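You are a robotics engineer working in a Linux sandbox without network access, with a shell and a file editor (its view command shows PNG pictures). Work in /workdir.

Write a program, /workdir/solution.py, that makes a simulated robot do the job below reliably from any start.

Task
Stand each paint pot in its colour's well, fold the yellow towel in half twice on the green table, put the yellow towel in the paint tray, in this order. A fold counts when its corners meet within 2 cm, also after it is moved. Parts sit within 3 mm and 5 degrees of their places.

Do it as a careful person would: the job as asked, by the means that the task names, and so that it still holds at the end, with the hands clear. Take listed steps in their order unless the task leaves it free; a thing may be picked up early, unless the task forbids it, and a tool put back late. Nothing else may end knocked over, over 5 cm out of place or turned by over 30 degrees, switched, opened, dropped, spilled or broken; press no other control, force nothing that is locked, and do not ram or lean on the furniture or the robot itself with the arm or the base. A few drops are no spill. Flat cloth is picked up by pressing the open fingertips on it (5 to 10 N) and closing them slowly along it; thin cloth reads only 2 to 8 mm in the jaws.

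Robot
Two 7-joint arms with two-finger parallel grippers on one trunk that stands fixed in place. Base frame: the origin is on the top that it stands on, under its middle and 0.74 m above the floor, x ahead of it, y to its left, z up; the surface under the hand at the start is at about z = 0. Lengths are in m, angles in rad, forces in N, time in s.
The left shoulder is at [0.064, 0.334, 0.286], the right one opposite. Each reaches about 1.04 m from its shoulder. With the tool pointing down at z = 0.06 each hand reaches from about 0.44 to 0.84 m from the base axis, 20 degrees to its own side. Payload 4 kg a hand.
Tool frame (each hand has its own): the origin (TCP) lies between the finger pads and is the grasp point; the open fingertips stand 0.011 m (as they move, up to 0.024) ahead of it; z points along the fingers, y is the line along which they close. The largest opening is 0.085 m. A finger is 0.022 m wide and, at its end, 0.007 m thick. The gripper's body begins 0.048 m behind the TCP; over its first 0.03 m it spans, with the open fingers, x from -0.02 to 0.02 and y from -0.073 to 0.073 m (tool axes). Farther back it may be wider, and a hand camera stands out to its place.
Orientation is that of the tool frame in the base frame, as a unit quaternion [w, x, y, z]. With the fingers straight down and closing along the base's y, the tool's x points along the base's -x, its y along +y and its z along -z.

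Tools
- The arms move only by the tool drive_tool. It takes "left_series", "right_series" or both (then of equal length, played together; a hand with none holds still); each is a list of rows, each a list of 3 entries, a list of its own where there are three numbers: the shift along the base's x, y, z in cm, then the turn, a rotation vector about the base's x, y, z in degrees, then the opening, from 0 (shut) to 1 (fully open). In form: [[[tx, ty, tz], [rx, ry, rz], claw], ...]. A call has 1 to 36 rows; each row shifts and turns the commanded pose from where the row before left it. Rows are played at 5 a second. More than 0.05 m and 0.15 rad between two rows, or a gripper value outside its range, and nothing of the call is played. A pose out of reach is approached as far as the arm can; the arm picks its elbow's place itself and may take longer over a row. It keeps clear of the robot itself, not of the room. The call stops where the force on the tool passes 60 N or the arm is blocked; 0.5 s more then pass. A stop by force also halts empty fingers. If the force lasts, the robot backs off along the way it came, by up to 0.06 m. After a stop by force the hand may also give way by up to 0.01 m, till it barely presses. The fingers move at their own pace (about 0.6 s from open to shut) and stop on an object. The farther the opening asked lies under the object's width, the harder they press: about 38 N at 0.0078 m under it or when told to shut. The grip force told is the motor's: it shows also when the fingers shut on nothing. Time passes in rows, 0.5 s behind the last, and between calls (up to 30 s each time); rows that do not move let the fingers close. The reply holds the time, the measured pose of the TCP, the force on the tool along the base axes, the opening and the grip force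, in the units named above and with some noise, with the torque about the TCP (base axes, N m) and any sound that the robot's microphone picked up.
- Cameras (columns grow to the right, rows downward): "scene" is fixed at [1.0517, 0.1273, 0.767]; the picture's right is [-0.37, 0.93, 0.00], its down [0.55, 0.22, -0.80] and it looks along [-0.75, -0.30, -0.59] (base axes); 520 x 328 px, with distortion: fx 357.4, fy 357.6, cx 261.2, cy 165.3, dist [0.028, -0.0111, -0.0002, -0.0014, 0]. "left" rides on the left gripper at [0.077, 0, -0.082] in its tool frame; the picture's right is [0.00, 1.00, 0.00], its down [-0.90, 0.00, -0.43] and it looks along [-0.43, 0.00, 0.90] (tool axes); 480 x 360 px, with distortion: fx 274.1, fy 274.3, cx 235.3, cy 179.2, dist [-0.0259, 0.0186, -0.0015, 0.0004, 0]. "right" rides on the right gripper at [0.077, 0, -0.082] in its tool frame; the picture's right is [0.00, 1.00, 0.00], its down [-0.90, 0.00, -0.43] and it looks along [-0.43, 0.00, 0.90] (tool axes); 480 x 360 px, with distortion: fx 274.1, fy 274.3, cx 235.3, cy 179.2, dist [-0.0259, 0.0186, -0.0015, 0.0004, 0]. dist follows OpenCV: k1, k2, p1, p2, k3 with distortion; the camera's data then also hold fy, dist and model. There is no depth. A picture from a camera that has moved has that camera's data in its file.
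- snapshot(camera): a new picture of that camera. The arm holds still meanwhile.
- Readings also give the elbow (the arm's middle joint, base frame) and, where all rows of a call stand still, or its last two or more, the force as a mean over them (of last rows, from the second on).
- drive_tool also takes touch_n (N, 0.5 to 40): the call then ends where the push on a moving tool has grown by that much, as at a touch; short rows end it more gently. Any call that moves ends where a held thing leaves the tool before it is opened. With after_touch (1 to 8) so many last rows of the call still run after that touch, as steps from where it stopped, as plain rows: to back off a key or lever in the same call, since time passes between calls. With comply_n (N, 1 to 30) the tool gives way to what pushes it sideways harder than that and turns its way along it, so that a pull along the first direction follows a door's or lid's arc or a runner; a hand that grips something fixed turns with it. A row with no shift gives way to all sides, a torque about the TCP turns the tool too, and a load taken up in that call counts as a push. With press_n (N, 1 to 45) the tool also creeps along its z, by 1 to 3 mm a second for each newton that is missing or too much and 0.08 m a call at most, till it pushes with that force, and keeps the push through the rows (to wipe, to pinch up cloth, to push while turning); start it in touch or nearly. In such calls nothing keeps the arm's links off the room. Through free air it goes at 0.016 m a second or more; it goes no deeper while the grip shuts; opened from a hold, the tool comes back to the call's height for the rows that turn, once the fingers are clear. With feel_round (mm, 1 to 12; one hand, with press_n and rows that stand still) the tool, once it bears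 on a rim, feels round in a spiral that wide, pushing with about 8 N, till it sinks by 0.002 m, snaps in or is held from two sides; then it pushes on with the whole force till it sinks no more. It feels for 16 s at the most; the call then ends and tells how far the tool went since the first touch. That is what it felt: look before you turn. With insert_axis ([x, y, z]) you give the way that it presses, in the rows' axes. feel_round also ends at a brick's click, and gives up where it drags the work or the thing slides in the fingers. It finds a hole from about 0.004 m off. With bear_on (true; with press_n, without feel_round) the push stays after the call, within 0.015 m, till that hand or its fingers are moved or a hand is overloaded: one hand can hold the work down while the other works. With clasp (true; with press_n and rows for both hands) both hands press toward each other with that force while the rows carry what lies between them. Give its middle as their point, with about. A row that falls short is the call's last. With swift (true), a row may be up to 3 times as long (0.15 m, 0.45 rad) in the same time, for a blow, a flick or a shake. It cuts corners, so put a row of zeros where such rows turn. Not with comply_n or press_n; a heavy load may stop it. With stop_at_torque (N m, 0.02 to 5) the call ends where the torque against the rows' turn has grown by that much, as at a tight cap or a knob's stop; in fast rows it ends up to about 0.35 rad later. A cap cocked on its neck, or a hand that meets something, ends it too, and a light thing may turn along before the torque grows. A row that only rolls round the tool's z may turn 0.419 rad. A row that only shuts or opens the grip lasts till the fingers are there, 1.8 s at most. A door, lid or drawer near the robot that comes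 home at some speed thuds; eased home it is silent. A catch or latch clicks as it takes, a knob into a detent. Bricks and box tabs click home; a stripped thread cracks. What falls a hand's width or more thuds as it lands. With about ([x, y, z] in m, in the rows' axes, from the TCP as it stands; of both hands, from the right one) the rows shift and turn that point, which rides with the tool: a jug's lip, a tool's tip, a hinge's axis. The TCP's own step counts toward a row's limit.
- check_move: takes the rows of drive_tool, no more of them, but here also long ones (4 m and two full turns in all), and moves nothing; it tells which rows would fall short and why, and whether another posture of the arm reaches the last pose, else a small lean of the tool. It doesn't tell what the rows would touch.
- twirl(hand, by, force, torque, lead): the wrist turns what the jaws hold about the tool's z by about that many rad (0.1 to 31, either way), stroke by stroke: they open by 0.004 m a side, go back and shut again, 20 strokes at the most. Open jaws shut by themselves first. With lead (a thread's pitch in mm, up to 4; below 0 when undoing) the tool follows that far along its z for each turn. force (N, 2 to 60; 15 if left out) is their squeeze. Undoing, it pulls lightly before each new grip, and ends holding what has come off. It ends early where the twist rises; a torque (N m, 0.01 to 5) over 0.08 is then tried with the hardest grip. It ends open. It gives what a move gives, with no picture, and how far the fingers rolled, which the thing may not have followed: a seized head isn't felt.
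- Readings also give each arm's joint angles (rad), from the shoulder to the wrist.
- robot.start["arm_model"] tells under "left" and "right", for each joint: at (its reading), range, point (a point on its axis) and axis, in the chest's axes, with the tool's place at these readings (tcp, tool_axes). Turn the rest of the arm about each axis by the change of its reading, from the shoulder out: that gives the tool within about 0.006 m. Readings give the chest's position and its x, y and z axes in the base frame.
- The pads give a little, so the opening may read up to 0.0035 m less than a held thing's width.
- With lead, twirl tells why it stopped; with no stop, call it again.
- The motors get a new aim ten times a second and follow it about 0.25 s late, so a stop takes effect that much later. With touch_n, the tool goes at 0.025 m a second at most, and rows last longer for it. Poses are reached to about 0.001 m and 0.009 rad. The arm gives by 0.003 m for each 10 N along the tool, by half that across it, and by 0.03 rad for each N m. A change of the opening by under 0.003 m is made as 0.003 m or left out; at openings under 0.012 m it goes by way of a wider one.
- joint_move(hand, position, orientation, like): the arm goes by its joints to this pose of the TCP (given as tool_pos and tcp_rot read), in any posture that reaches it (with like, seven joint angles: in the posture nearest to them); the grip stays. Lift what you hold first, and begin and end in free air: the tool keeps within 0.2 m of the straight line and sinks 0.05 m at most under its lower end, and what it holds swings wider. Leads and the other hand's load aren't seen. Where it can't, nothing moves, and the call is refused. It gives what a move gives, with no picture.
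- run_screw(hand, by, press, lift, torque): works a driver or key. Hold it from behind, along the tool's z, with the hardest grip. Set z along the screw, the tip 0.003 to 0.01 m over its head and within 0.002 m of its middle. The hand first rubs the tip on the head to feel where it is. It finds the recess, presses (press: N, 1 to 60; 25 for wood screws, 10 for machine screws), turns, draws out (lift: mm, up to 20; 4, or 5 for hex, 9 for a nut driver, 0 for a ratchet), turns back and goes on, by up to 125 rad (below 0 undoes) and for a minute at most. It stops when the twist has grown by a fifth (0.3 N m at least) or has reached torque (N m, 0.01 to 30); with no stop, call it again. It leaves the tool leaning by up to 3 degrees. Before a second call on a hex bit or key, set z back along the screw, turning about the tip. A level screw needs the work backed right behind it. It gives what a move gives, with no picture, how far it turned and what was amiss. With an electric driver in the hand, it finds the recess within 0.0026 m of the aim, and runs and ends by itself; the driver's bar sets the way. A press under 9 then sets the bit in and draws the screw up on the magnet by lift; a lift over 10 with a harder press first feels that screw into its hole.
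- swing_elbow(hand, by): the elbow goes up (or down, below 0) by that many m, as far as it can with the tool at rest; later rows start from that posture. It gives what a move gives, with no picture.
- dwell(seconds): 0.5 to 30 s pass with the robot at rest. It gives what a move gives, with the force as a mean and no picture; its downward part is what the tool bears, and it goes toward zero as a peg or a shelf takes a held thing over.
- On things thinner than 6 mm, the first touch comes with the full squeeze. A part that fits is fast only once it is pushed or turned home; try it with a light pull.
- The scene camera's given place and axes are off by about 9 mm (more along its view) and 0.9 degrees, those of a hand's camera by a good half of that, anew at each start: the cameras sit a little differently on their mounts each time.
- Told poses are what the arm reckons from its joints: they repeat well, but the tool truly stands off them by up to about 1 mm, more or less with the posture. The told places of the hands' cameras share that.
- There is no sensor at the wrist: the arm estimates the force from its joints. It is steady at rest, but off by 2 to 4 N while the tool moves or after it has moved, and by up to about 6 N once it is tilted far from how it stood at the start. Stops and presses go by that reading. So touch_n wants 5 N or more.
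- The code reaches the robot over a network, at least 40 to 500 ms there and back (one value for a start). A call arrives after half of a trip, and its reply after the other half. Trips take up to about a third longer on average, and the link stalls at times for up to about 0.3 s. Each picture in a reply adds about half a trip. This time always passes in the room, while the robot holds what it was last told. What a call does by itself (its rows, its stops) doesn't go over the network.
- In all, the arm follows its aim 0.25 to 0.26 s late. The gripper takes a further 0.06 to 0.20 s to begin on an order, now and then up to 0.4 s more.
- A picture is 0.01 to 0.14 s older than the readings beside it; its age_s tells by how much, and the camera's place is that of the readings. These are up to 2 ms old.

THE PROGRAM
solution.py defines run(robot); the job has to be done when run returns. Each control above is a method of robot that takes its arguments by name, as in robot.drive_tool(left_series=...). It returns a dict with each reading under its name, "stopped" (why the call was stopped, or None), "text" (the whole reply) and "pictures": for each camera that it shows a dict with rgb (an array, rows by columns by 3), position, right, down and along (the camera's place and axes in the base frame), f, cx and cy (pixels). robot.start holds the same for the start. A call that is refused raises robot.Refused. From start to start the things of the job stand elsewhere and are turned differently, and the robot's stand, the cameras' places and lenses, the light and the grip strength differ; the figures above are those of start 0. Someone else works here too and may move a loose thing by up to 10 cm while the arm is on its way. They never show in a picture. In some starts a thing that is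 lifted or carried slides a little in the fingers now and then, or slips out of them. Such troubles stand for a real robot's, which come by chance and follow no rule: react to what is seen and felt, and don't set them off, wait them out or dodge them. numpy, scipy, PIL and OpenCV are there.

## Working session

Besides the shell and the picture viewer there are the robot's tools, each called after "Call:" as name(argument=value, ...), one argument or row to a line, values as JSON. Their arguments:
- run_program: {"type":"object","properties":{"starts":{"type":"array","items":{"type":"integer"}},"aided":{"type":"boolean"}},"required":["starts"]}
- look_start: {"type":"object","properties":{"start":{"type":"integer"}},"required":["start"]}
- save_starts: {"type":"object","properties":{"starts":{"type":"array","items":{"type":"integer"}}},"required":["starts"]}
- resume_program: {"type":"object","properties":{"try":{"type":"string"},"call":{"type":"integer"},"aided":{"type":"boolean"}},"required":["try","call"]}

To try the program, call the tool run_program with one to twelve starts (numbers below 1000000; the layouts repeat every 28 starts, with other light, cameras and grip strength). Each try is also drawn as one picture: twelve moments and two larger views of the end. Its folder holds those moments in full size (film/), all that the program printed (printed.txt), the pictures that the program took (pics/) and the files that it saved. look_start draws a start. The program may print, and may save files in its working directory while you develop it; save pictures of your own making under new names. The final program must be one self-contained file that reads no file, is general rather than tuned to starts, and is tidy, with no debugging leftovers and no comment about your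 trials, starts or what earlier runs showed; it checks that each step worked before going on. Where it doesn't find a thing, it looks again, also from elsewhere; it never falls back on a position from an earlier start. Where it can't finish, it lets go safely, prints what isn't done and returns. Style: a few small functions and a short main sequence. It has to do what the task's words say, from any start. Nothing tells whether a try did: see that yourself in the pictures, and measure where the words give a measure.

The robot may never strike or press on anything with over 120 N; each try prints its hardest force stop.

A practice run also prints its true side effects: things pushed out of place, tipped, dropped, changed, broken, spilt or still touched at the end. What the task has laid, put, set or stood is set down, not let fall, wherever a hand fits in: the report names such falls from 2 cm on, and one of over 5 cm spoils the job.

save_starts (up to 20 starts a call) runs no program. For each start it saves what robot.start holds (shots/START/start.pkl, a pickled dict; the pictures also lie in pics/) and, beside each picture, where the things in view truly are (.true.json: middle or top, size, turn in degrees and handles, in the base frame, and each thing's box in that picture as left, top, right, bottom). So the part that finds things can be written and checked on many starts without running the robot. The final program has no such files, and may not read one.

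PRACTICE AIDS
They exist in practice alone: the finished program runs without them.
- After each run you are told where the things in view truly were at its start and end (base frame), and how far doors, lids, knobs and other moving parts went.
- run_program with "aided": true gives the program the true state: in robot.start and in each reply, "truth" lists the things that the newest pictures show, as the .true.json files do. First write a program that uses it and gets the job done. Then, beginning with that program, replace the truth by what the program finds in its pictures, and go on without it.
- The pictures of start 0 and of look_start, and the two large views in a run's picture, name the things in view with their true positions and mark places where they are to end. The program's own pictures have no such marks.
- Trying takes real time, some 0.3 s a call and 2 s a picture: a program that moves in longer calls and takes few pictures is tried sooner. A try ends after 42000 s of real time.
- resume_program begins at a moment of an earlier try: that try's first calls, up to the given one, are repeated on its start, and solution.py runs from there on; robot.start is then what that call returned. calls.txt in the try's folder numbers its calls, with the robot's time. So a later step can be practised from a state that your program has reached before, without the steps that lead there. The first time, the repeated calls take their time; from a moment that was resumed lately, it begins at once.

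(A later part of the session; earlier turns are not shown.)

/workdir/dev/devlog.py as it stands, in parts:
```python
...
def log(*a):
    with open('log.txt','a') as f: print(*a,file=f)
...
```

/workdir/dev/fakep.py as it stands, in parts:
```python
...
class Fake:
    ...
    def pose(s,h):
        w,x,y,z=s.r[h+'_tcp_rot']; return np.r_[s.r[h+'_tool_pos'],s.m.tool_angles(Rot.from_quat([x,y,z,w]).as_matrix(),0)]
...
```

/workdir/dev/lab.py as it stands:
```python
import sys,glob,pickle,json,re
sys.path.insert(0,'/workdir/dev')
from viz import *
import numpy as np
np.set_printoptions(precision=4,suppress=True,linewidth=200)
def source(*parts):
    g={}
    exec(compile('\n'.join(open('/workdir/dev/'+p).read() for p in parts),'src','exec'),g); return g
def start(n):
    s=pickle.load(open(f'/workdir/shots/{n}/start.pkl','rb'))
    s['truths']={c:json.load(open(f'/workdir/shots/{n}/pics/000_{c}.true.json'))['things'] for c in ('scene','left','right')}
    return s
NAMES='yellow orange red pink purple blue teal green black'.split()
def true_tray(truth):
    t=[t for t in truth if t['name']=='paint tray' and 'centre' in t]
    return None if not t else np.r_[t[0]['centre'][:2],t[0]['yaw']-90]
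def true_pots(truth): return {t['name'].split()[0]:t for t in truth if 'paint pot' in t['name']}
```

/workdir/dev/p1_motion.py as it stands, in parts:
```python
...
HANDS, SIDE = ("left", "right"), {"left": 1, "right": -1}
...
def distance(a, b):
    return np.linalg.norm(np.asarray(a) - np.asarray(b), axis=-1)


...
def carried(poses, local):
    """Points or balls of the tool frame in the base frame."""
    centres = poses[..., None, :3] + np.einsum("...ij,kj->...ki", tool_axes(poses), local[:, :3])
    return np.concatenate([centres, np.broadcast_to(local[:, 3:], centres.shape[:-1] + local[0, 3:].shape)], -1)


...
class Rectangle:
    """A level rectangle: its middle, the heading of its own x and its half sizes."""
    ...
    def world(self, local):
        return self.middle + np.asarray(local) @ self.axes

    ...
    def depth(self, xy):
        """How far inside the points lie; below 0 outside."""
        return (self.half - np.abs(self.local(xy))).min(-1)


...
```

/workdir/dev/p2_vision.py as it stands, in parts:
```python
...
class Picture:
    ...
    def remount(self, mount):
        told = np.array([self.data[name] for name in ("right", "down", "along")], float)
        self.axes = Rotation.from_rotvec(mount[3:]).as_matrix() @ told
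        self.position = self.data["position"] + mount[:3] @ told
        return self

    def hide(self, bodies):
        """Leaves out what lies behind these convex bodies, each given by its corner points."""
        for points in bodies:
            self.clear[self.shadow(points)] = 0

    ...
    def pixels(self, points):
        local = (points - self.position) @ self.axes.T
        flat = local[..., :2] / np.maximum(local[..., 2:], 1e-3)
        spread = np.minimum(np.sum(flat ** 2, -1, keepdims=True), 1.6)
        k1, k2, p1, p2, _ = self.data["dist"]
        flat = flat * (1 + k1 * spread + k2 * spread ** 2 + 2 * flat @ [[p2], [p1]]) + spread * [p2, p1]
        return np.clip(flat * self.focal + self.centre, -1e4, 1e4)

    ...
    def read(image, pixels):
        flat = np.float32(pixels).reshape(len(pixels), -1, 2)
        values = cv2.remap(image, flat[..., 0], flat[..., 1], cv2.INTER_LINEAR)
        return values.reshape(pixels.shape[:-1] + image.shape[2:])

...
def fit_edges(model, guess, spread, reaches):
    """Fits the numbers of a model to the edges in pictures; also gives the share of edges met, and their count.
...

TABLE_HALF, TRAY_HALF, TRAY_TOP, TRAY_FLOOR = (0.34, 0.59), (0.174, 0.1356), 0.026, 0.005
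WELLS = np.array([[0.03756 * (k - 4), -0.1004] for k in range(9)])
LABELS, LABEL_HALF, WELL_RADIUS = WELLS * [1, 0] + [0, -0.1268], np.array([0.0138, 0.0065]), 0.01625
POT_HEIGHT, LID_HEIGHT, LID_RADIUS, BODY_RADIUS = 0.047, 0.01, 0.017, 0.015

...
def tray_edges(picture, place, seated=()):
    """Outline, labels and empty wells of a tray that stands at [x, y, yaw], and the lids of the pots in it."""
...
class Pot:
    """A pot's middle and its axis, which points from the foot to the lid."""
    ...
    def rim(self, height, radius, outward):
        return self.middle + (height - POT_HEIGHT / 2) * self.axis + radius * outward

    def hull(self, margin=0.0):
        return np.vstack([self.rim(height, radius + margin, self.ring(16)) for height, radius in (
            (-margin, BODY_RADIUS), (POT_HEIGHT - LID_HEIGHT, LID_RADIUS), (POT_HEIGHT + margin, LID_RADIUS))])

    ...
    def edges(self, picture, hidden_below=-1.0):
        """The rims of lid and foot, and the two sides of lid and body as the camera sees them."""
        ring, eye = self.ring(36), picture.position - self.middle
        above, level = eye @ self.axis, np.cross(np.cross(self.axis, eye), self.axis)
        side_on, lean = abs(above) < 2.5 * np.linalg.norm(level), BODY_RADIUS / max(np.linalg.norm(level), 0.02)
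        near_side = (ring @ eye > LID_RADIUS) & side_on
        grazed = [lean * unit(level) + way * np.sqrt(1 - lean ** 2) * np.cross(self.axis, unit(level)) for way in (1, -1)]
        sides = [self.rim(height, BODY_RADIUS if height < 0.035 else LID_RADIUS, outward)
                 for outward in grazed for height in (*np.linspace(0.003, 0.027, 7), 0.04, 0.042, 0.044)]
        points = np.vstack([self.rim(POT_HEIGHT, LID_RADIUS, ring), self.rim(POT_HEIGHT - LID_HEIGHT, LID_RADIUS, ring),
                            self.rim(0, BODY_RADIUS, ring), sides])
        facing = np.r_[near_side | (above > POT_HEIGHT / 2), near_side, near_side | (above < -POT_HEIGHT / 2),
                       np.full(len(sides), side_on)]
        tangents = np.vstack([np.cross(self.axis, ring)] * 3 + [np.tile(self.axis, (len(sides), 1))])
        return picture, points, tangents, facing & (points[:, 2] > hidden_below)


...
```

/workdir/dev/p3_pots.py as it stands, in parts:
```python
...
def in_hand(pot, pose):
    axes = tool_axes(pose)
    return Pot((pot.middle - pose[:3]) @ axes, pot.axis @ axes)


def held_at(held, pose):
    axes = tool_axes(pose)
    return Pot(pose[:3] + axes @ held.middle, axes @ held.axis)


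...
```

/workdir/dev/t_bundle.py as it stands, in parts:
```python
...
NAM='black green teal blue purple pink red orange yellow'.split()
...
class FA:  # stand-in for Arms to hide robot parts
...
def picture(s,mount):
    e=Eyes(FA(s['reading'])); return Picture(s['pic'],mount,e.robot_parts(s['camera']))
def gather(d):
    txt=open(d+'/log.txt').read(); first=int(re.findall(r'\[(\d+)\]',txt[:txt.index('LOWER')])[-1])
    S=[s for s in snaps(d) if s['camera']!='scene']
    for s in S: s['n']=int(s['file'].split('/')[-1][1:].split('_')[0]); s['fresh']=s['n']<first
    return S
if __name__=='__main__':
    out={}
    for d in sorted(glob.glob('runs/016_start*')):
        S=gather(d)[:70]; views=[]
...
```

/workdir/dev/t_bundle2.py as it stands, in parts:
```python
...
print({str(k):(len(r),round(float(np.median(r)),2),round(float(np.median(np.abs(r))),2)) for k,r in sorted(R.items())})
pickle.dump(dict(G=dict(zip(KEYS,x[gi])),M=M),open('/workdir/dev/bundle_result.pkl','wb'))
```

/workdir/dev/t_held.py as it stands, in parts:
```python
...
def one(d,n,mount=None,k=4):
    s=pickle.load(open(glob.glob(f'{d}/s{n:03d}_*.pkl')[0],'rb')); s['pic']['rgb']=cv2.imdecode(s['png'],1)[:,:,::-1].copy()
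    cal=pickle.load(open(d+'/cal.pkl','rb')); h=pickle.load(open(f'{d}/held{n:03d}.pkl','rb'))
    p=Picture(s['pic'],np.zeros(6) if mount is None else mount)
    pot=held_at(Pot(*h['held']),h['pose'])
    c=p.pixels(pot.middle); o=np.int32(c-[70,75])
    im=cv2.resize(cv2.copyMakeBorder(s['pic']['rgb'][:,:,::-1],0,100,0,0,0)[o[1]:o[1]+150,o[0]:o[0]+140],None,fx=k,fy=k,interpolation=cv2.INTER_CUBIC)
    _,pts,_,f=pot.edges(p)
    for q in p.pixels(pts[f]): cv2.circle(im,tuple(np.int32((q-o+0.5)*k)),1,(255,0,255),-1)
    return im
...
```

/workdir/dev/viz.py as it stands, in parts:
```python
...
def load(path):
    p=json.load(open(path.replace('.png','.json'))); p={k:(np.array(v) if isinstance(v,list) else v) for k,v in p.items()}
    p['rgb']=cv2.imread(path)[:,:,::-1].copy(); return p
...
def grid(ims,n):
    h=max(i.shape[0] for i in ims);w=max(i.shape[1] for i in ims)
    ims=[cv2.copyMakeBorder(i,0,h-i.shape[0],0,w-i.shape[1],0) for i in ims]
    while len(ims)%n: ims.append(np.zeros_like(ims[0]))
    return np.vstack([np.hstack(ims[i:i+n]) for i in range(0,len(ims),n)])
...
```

View /workdir/viz/prof.png

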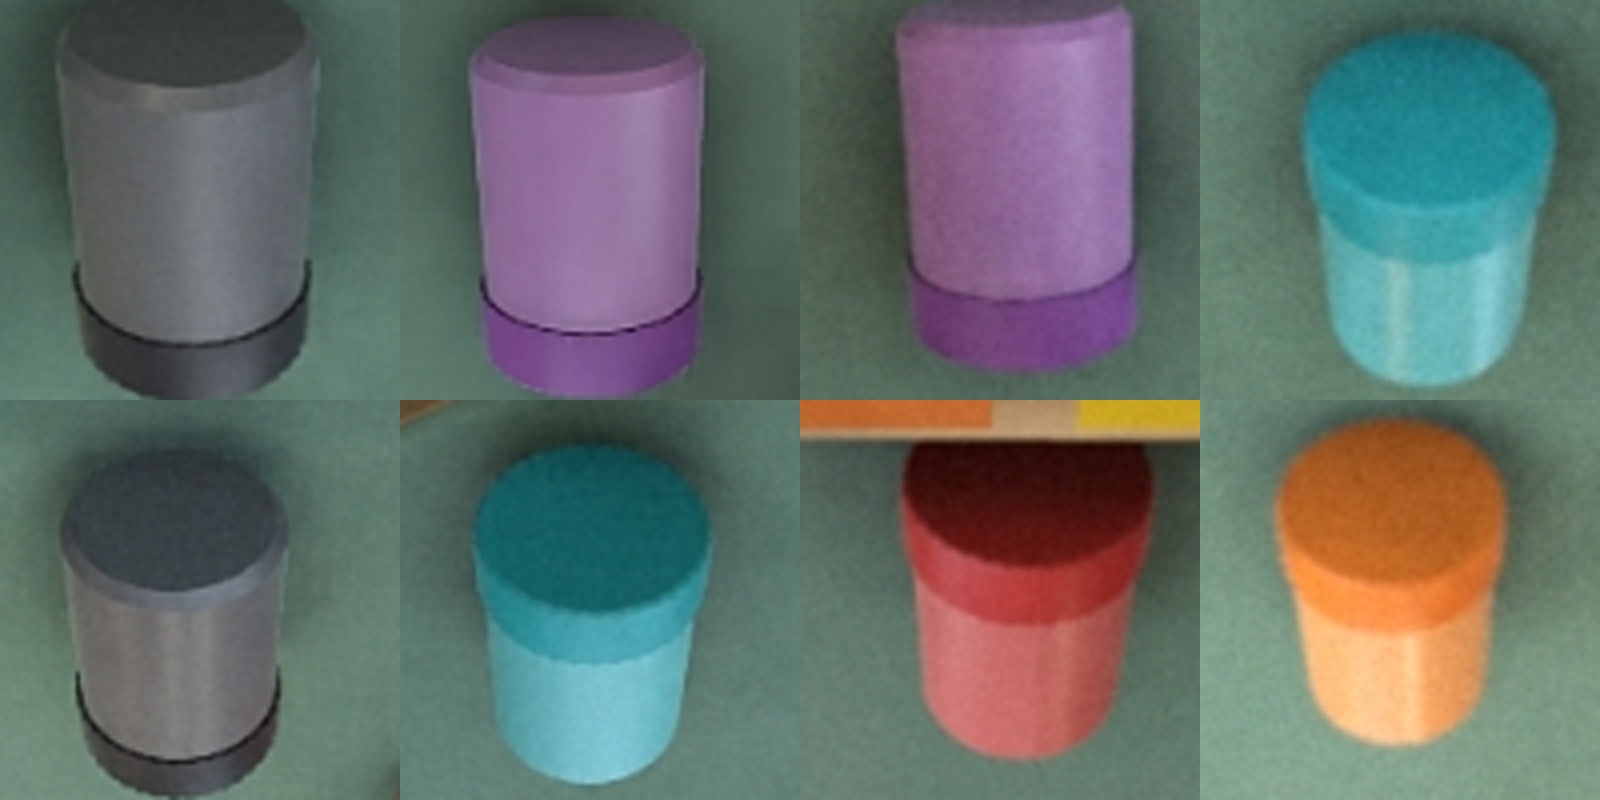

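```bash
cd /workdir
python3 - <<'E'
s=open('dev/p2_vision.py').read()
s=s.replace('''(0.34, 0.59), (0.174, 0.1356), 0.026, 0.005
WELLS = np.array([[0.03756 * (k - 4), -0.1004] for k in range(9)])
LABELS, LABEL_HALF, WELL_RADIUS = WELLS * [1, 0] + [0, -0.1268], np.array([0.0138, 0.0065]), 0.01625
POT_HEIGHT, LID_HEIGHT, LID_RADIUS, BODY_RADIUS = 0.047, 0.01, 0.017, 0.015''','''(0.34, 0.59), (0.175, 0.136), 0.026, 0.005
WELLS = np.array([[0.038 * (k - 4), -0.101] for k in range(9)])
LABELS, LABEL_HALF, WELL_RADIUS = WELLS * [1, 0] + [0, -0.1275], np.array([0.01395, 0.0064]), 0.0164
POT_HEIGHT, LID_HEIGHT, LID_RADIUS, BODY_RADIUS, CHAMFER = 0.047, 0.0105, 0.0167, 0.0159, 0.0025''')
s=s.replace("self.rim(0, BODY_RADIUS, ring), sides])","self.rim(CHAMFER, BODY_RADIUS, ring), sides])").replace("np.linspace(0.003, 0.027, 7)","np.linspace(0.005, 0.029, 7)")
open('dev/p2_vision.py','w').write(s)
E
cat > dev/t_cal.py <<'E'
from t_bundle import *
B=pickle.load(open('/workdir/dev/bundle_result.pkl','rb'))['M']
for d in sorted(glob.glob('runs/016_start*')):
    txt=open(d+'/log.txt').read(); first=int(re.findall(r'\[(\d+)\]',txt[:txt.index('CAL')])[-1])
    S=[]
    for f in sorted(glob.glob(d+'/s[0-9][0-9][0-9]_*.pkl')):
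        if int(f.split('/')[-1][1:4])<=first and 'scene' not in f:
            s=pickle.load(open(f,'rb')); s['pic']['rgb']=cv2.imdecode(s['png'],1)[:,:,::-1].copy(); S.append(s)
    views=[(s['camera'],picture(s,np.zeros(6))) for s in S]; tr=true_tray(S[0]['truth'])
    def model(numbers):
        mounts=dict(zip(HANDS,numbers[3:].reshape(2,6))); return [tray_edges(p.remount(mounts[h]),numbers[:3]) for h,p in views]
    print(d,[h[0] for h,_ in views])
    for k in (1,0.3):
        n,share,c=fit_edges(model,np.r_[tr+[.003,-.002,.3],np.zeros(12)],np.r_[.01,.01,2,k*np.tile([.003,.003,.005]+[.005]*3,2)],(10,7,5,3,2,2))
        print('  ',k,'%.2f'%share,((n[:3]-tr)*[1e3,1e3,1]).round(2),*[((n[3:].reshape(2,6)[i]-B.get((d,h),0))*1e3).round(1) for i,h in enumerate(HANDS)])
E
time python3 dev/t_cal.py
```

```text
runs/016_start1 ['l', 'l', 'l', 'r', 'r', 'r']
   1 0.96 [-1.03 -0.37  1.33] [-1.7 -1.   0.2  3.2 -8.2 20.3] [ -1.9  -0.4  -0.3  -0.4 -10.2  22. ]
   0.3 0.93 [ 0.08 -0.06  0.3 ] [ 0.1 -0.7  0.4  3.  -0.3  4.3] [ 0.4 -1.  -0.3  1.6 -1.3  6.3]
runs/016_start12 ['l', 'l', 'l', 'r', 'r', 'r']
   1 0.95 [-0.44  0.07  0.23] [ 1.6 -0.3  0.7  0.1  5.8  2.8] [ 0.8  1.9  0.3 -6.6 -1.7  8.8]
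   0.3 0.93 [-0.28 -0.03  0.05] [ 1.1 -0.5  0.7  0.8  5.  -0.9] [ 1.2  0.5  0.  -2.9  0.1  6.2]
runs/016_start14 ['l', 'l', 'l', 'r', 'r', 'r']
   1 0.98 [-0.36  0.2  -0.18] [ 0.5 -1.1  0.6  3.   1.9 -3.7] [ 0.5  0.4 -0.4 -1.4  0.8 -0.5]
   0.3 0.98 [-0.36  0.17 -0.16] [ 1.1 -0.6  0.5  1.6  3.7 -2.9] [ 0.7 -0.8 -0.5  2.3  1.5  0.5]
runs/016_start15 ['l', 'l', 'l', 'r', 'r', 'r']
   1 0.96 [ 1.53 -0.09 -0.76] [ 1.2 -0.  -0.2 -0.2  5.1 -9.7] [  1.6  -1.5   0.3   2.9   7.4 -13.3]
   0.3 0.96 [ 0.59 -0.48  0.18] [ 0.5  0.3 -0.3 -1.   0.1  6.3] [ 0.4 -1.3  0.2  2.   1.3  2. ]
runs/016_start18 ['l', 'l', 'l', 'r', 'r', 'r']
   1 0.92 [ 0.45 -1.11  0.08] [ 0.5  0.2 -0.  -0.2 -0.1  0.6] [ 2.3 -4.9  0.8 11.2  7.2  1.4]
   0.3 0.93 [ 0.57 -1.12 -0.05] [ 0.8  0.3 -0.  -0.4  0.9 -1.3] [ 2.3 -4.   0.8  8.4  7.7 -1.4]
runs/016_start19 ['l', 'l', 'l', 'r', 'r', 'r']
   1 0.95 [ 1.04  0.86 -0.24] [ 1.2 -0.   0.3  0.3  3.7 -2.9] [ 2.   2.8 -1.1 -4.3  4.2 -2.4]
   0.3 0.95 [ 1.05  0.88 -0.25] [ 1.4 -0.1  0.2  0.6  4.4 -2.9] [ 1.5  2.5 -1.  -3.4  3.  -2.5]
runs/016_start24 ['l', 'l', 'l', 'r', 'r', 'r']
   1 0.98 [-0.33 -1.62 -0.13] [-0.3  1.   0.7 -4.4 -3.3 -1.9] [-0.1 -0.8 -0.   2.7 -0.8 -1.6]
   0.3 0.98 [-0.11 -1.6  -0.28] [ 0.2  0.2  0.6 -1.9 -1.5 -4. ] [ 0.6 -0.4 -0.   1.7  1.3 -3.8]
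runs/016_start3 ['l', 'l', 'l', 'r', 'r', 'r']
   1 0.98 [-0.52 -0.91 -0.22] [ 0.5 -0.7 -0.1  2.   2.  -4.3] [ 0.8 -0.3  0.5  0.6  1.5 -2.2]
   0.3 0.98 [-0.52 -0.9  -0.21] [ 0.6  0.9 -0.2 -2.5  2.  -3.7] [ 0.8 -0.7  0.5  1.7  1.6 -2.1]
runs/016_start5 ['l', 'l', 'l', 'r', 'r', 'r']
   1 0.98 [-0.63 -0.5   0.11] [ 0.1 -0.2  0.   0.1 -0.3  2.7] [ 0.6  0.8 -0.  -2.6  0.4  1.8]
   0.3 0.97 [-0.45 -0.42 -0.07] [ 0.2 -0.4  0.   0.5  0.5 -0.5] [ 0.1  0.5  0.  -1.6 -0.4 -1.6]
runs/016_start6 ['l', 'l', 'l', 'r', 'r', 'r']
   1 0.98 [ 0.14 -1.32 -0.31] [ 1.2 -0.2  0.4  0.9  3.7 -3.2] [-0.1 -0.6 -0.   2.1  0.9 -6.1]
   0.3 0.98 [ 0.21 -1.35 -0.38] [ 0.7 -0.4  0.4  1.5  2.5 -4.9] [-0.1 -0.7  0.   2.4  1.1 -7.1]
runs/016_start8 ['l', 'l', 'l', 'r', 'r', 'r']
   1 0.87 [ 1.49  0.69 -0.32] [ 0.2 -0.3  0.   0.4  0.7 -5. ] [-0.5 -9.4  0.2 24.1 -0.4 -4.2]
   0.3 0.84 [ 1.65  0.67 -0.45] [ 0.2 -0.3 -0.   0.5  1.2 -6.8] [-1.2 -3.8  0.3 10.  -2.6  0.8]
runs/016_start9 ['l', 'l', 'l', 'r', 'r', 'r']
   1 0.97 [ 0.08  0.27 -0.45] [-0.2 -1.3  0.9  4.6  1.2 -8.5] [ 1.   0.5 -0.2 -0.5  2.9 -5.7]
   0.3 0.97 [-0.11  0.14 -0.26] [-0.4 -0.5  0.8  2.1  0.2 -5.3] [ 0.5  1.3 -0.2 -2.8  1.  -2.2]
real	1m12.017s
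user	1m11.318s
sys	0m0.103s
```

```bash
cd /workdir; cat > dev/t_ins.py <<'E'
from t_bundle import *
import multiprocessing as mp
B=pickle.load(open('/workdir/dev/bundle_result.pkl','rb'))['M']
def nums(t): return np.array([float(v) for v in re.findall(r'-?\d+\.?\d*(?:e-?\d+)?',t)])
def load_s(f):
    s=pickle.load(open(f,'rb')); s['pic']['rgb']=cv2.imdecode(s['png'],1)[:,:,::-1].copy(); return s
def job(d):
    L=open(d+'/log.txt').read().split('\n'); cal=pickle.load(open(d+'/cal.pkl','rb')); out=[]
    name=None
    for i,l in enumerate(L):
        if l.startswith('PLAN'): name=l.split()[1]
        if not l.startswith('HELD') or not L[i+2].startswith('TRAY True') or not L[i+6].startswith('LOWER'): continue
        n=int(re.match(r'\[(\d+)\]',L[i-1]).group(1)); s=load_s(glob.glob(f'{d}/s{n:03d}_*.pkl')[0]); h=pickle.load(open(f'{d}/held{n:03d}.pkl','rb'))
        tp=true_pots(s['truth']); tr=true_tray(s['truth'])
        if name not in tp or tr is None: continue
        k=NAM.index(name); tray=Rectangle(tr[:2],tr[2],TRAY_HALF)
        seated={NAM.index(m) for m,t in tp.items() if abs(t['centre'][2]-.0285)<.002 and tray.depth(np.array(t['centre']))>0 and m!=name}
        p=picture(s,B[d,s['camera']]); pose=h['pose']; true=in_hand(Pot(tp[name]['centre']),pose)
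        def make(v): return held_at(Pot(true.middle+v[:3],[np.sin(v[3]),0,-np.cos(v[3])]),pose)
        up=in_hand(Pot([0,0,0]),pose).axis; a0=np.arctan2(up[0],-up[2])
        fits=[fit_edges(lambda v:[make(v).edges(p)],np.r_[0,0,0,a0+da],np.array([.002,.001,.002,.1]),(6,4,2)) for da in ([0] if tp[name]['tilt']<2 else np.radians([tp[name]['tilt'],-tp[name]['tilt']]))]
        v,share,c=max(fits,key=lambda f:f[1]); pot=make(v); held=in_hand(pot,pose)
        p.hide([pot.hull(.003)])
        pl,sh2,c2=fit_edges(lambda q:[tray_edges(p,q,seated)],tr,np.array([.004,.004,.5]),(9,4,2))
        well=Rectangle(pl[:2],pl[2],TRAY_HALF).world(WELLS[k])
        x=nums(L[i+6].split('[',1)[1]); land=x[:6]+x[6:12]; ok='True' in L[i+6]
        before=nums(L[i+4].split('[')[2].split(']')[0]); lp=np.r_[before,land[3:]]
        at=held_at(held,lp); foot=at.rim(0,0,0)
        out.append((d[-2:],n,name,ok,1e3*distance(foot[:2],well),np.degrees(np.arccos(at.axis[2])),tp[name]['tilt'],np.degrees(v[3]-a0),share,sh2,1e3*v[:3],1e3*(pl-tr)[:2],1e3*x[8],1e3*held.middle[1]))
    return out
if __name__=='__main__':
    R=sum(mp.Pool(2).map(job,sorted(glob.glob('runs/016_start*'))),[]); pickle.dump(R,open('/tmp/ins.pkl','wb'))
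    e=np.array([r[4] for r in R]); ok=np.array([r[3] for r in R]); t=np.array([r[5] for r in R])
    for lo,hi in zip([0,.5,1,1.5,2,2.5,3,4],[.5,1,1.5,2,2.5,3,4,99]):
        m=(e>=lo)&(e<hi); print(lo,hi,'tilt<3: %d/%d'%((ok&m&(t<3)).sum(),(m&(t<3)).sum()),'tilt 3-7: %d/%d'%((ok&m&(t>=3)&(t<7)).sum(),(m&(t>=3)&(t<7)).sum()),'more: %d/%d'%((ok&m&(t>=7)).sum(),(m&(t>=7)).sum()))
    g=[r for r in R if r[6]==0]
    print('pot-true mm',np.mean([r[10] for r in g],0),np.std([r[10] for r in g],0),'tilt err',np.mean([r[7] for r in g]),np.std([r[7] for r in g]),'share',np.percentile([r[8] for r in g],[5,50]),'tray',np.std([r[11] for r in R],0),np.percentile([r[9] for r in R],[5,50]),'y',np.std([r[13] for r in R]))
    print(np.bincount([min(int(r[6]),30) for r in R]))
    for r in R:
        if not r[3] and r[4]<1.5 and r[5]<3: print(r[:3],np.round(r[4:10],2),r[12])
E
time python3 dev/t_ins.py
```

```text
0 0.5 tilt<3: 1/1 tilt 3-7: 0/0 more: 0/1
0.5 1 tilt<3: 1/1 tilt 3-7: 0/0 more: 0/6
1 1.5 tilt<3: 2/2 tilt 3-7: 0/0 more: 0/13
1.5 2 tilt<3: 3/4 tilt 3-7: 2/3 more: 0/16
2 2.5 tilt<3: 4/4 tilt 3-7: 0/2 more: 2/27
2.5 3 tilt<3: 5/9 tilt 3-7: 0/1 more: 1/13
3 4 tilt<3: 2/9 tilt 3-7: 0/4 more: 0/27
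4 99 tilt<3: 1/22 tilt 3-7: 0/5 more: 0/131
pot-true mm [-0.1463  0.1306  0.0622] [0.7014 0.5692 0.6122] tilt err -0.39618690599075373 0.7909473330713831 share [0.786  0.8448] tray [0.6409 0.8015] [0.9041 0.9821] y 0.6295958928687929
[ 83 101  31  23  21   6  14   8   3   4   1   3   0   1   0   0   0   0   1   0   1]
real	0m37.507s
user	1m3.127s
sys	0m0.343s
```

```bash
cd /workdir; for s in 9 18; do echo == $s; grep -E "^(PLAN|CONFIRM|INSPECT|SEARCH|MOVED|TEST|GIVEUP)|left the tool" runs/016_start$s/log.txt | sed -e 's/np.float64//g; s/array//g; s/  */ /g' | cut -c1-190 | awk '/False|INSPECT|left the|TEST|GIVE|SEARCH/' | head -34; done
```

```text
== 9
SEARCH black None
SEARCH teal [ 0.3636 -0.6364]
INSPECT teal [ 0.3636 -0.6364] (([ 0.3619, -0.6347, 0.0228]), ([-0.0174, 0.0058, 0.9998])) true [ 0.363 -0.634 0.024 0. ]
MOVED teal False [ 0.363 -0.634 0.024 0. ] t=335
SEARCH teal [ 0.3596 -0.6355]
INSPECT teal [ 0.3596 -0.6355] (([ 0.3588, -0.6323, 0.0217]), ([ 0.029 , -0.0682, 0.9972])) true [ 0.361 -0.633 0.024 0. ]
MOVED teal False [ 0.361 -0.633 0.024 0. ] t=489
TEST DROP [ 0.3711 0.0126 0.1189 175.6086 35.0624 0.1752]
SEARCH purple [0.3708 0.0126]
INSPECT purple [0.3708 0.0126] (([ 0.386 , -0.069 , 0.0232]), ([ 0.0451, -0.0536, -0.9975])) true [ 0.388 0.011 0.097 35. ]
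MOVED purple False [ 0.388 0.011 0.097 35. ] t=581
CONFIRM purple False [ 0.3844 -0.0679 0.0232] [ 0.0451 -0.0536 -0.9975] true [ 0.388 0.011 0.097 35. ]
SEARCH purple [ 0.386 -0.069]
INSPECT purple [ 0.386 -0.069] (([ 0.3892, -0.0702, 0.0233]), ([ 0.0991, -0.0391, -0.9943])) true [ 0.388 0.011 0.097 35. ]
CONFIRM purple False [ 0.3896 -0.0717 0.0233] [ 0.0991 -0.0391 -0.9943] true [ 0.388 0.011 0.097 35. ]
SEARCH purple [ 0.3892 -0.0702]
INSPECT purple [ 0.3892 -0.0702] (([ 0.3889, -0.0701, 0.0233]), ([ 0.0769, -0.0413, -0.9962])) true [ 0.388 0.011 0.097 35. ]
CONFIRM purple False [ 0.3887 -0.0709 0.0233] [ 0.0769 -0.0413 -0.9962] true [ 0.388 0.011 0.097 35. ]
SEARCH purple [ 0.3889 -0.0701]
INSPECT purple [ 0.3889 -0.0701] (([ 0.3884, -0.0696, 0.0231]), ([ 0.0604, -0.0118, -0.9981])) true [ 0.388 0.011 0.097 35. ]
CONFIRM purple False [ 0.3841 -0.0695 0.0231] [ 0.0604 -0.0118 -0.9981] true [ 0.388 0.011 0.097 35. ]
SEARCH purple [ 0.3884 -0.0696]
INSPECT purple [ 0.3884 -0.0696] (([ 0.3881, -0.0698, 0.0234]), ([ 0.0474, -0.0176, -0.9987])) true [ 0.388 0.011 0.097 35. ]
MOVED purple False [ 0.388 0.011 0.097 35. ] t=743
SEARCH teal [ 0.3593 -0.6329]
INSPECT teal [ 0.3593 -0.6329] (([ 0.3561, -0.6294, 0.0226]), ([ 0.0236, -0.0804, 0.9965])) true [ 0.361 -0.633 0.024 0. ]
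MOVED teal False [ 0.361 -0.633 0.024 0. ] t=1062
CONFIRM purple False [ 0.3838 -0.0691 0.0234] [ 0.0474 -0.0176 -0.9987] true [ 0.388 0.011 0.097 35. ]
SEARCH purple [ 0.3881 -0.0698]
INSPECT purple [ 0.3881 -0.0698] (([ 0.3883, -0.0697, 0.026 ]), ([ 0.0625, -0.0175, -0.9979])) true [ 0.388 0.011 0.097 35. ]
CONFIRM purple False [ 0.3897 -0.0712 0.026 ] [ 0.0625 -0.0175 -0.9979] true [ 0.388 0.011 0.097 35. ]
SEARCH purple [ 0.3883 -0.0697]
INSPECT purple [ 0.3883 -0.0697] (([ 0.3882, -0.0697, 0.0254]), ([ 0.0496, -0.0217, -0.9985])) true [ 0.388 0.011 0.097 35. ]
CONFIRM purple False [ 0.3888 -0.0708 0.0254] [ 0.0496 -0.0217 -0.9985] true [ 0.388 0.011 0.097 35. ]
== 18
SEARCH black None
SEARCH black [ 0.1339 -0.062 ]
INSPECT black [ 0.1339 -0.062 ] (([ 0.1298, -0.0465, 0.0122]), ([-0.2442, 0.9693, 0.0273])) true [ 0.13 -0.044 0.017 89. ]
MOVED black False [ 0.13 -0.044 0.017 89. ] t=261
SEARCH black [ 0.1201 -0.0928]
INSPECT black [ 0.1201 -0.0928] (([ 0.1145, -0.0855, 0.0158]), ([0.0008, 0.0849, 0.9964])) true [ 0.115 -0.084 0.024 0. ]
MOVED black False [ 0.115 -0.084 0.024 0. ] t=492
SEARCH blue [ 0.2195 -0.2511]
INSPECT blue [ 0.2195 -0.2511] (([ 0.2156, -0.2501, 0.0219]), ([ 0.0895, -0.0452, 0.995 ])) true [ 0.218 -0.25 0.024 0. ]
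MOVED blue False [ 0.218 -0.25 0.024 0. ] t=734
SEARCH red None
CONFIRM black False [ 0.1051 -0.1359 0.017 ] [ 0.7071 -0.7071 0. ] true [ 0.106 -0.133 0.016 89. ]
SEARCH black [ 0.1072 -0.1349]
INSPECT black [ 0.1072 -0.1349] (([ 0.1055, -0.1331, 0.0138]), ([ 0.6336, -0.773 , 0.0304])) true [ 0.106 -0.133 0.016 89. ]
CONFIRM black False [ 0.1083 -0.1365 0.017 ] [ 0.7071 -0.7071 0. ] true [ 0.109 -0.134 0.016 89. ]
SEARCH black [ 0.1072 -0.1349]
INSPECT black [ 0.1072 -0.1349] (([ 0.1086, -0.1346, 0.0129]), ([ 0.6661, -0.7441, 0.0514])) true [ 0.109 -0.134 0.016 89. ]
CONFIRM black False [ 0.1045 -0.1344 0.017 ] [ 0.7071 -0.7071 0. ] true [ 0.106 -0.132 0.016 89. ]
SEARCH black [ 0.1072 -0.1349]
INSPECT black [ 0.1072 -0.1349] (([ 0.1048, -0.1323, 0.0134]), ([ 0.6483, -0.7607, 0.0324])) true [ 0.106 -0.132 0.016 89. ]
CONFIRM black False [ 0.1074 -0.1354 0.017 ] [ 0.7071 -0.7071 0. ] true [ 0.108 -0.133 0.017 89. ]
SEARCH black [ 0.1072 -0.1349]
INSPECT black [ 0.1072 -0.1349] (([ 0.1077, -0.1334, 0.0131]), ([ 0.6275, -0.7777, 0.0376])) true [ 0.108 -0.133 0.017 89. ]
CONFIRM black False [ 0.1055 -0.1342 0.017 ] [ 0.7071 -0.7071 0. ] true [ 0.107 -0.132 0.016 89. ]
SEARCH black [ 0.1072 -0.1349]
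INSPECT black [ 0.1072 -0.1349] (([ 0.1058, -0.132 , 0.0145]), ([ 0.6415, -0.7666, 0.0285])) true [ 0.107 -0.132 0.016 89. ]
GIVEUP 1 of the pots could not be stood in their wells
```

```bash
cd /workdir; cat > /tmp/v.py <<'E'
import sys; sys.path.insert(0,'/workdir/dev')
from t_bundle import *
B=pickle.load(open('/workdir/dev/bundle_result.pkl','rb'))['M']
ims=[]
for d,f in (('runs/016_start15','s004_left'),('runs/016_start6','s007_left')):
    f=sorted(glob.glob(d+'/s0*_left.pkl'))[1]
    s=pickle.load(open(f,'rb')); s['pic']['rgb']=cv2.imdecode(s['png'],1)[:,:,::-1].copy()
    p=picture(s,B[d,'left']); pose=FA(s['reading']).pose('left')
    pts=carried(pose,np.array([[x,sd*y,z] for sd in (1,-1) for x in (-.011,.011) for y in (.0425,.0495) for z in (.011,-.0265)]))
    im=cv2.resize(s['pic']['rgb'][180:,:,::-1],None,fx=3,fy=3,interpolation=cv2.INTER_CUBIC); im=np.uint8(255*(im/255.)**.7)
    for q in p.pixels(pts): cv2.circle(im,tuple(np.int32((q-[0,180]+.5)*3)),2,(255,0,255),-1)
    ims.append(im)
cv2.imwrite('/workdir/viz/fing.png',grid(ims,1))
E
python3 /tmp/v.py
```

```text
(no output)
```

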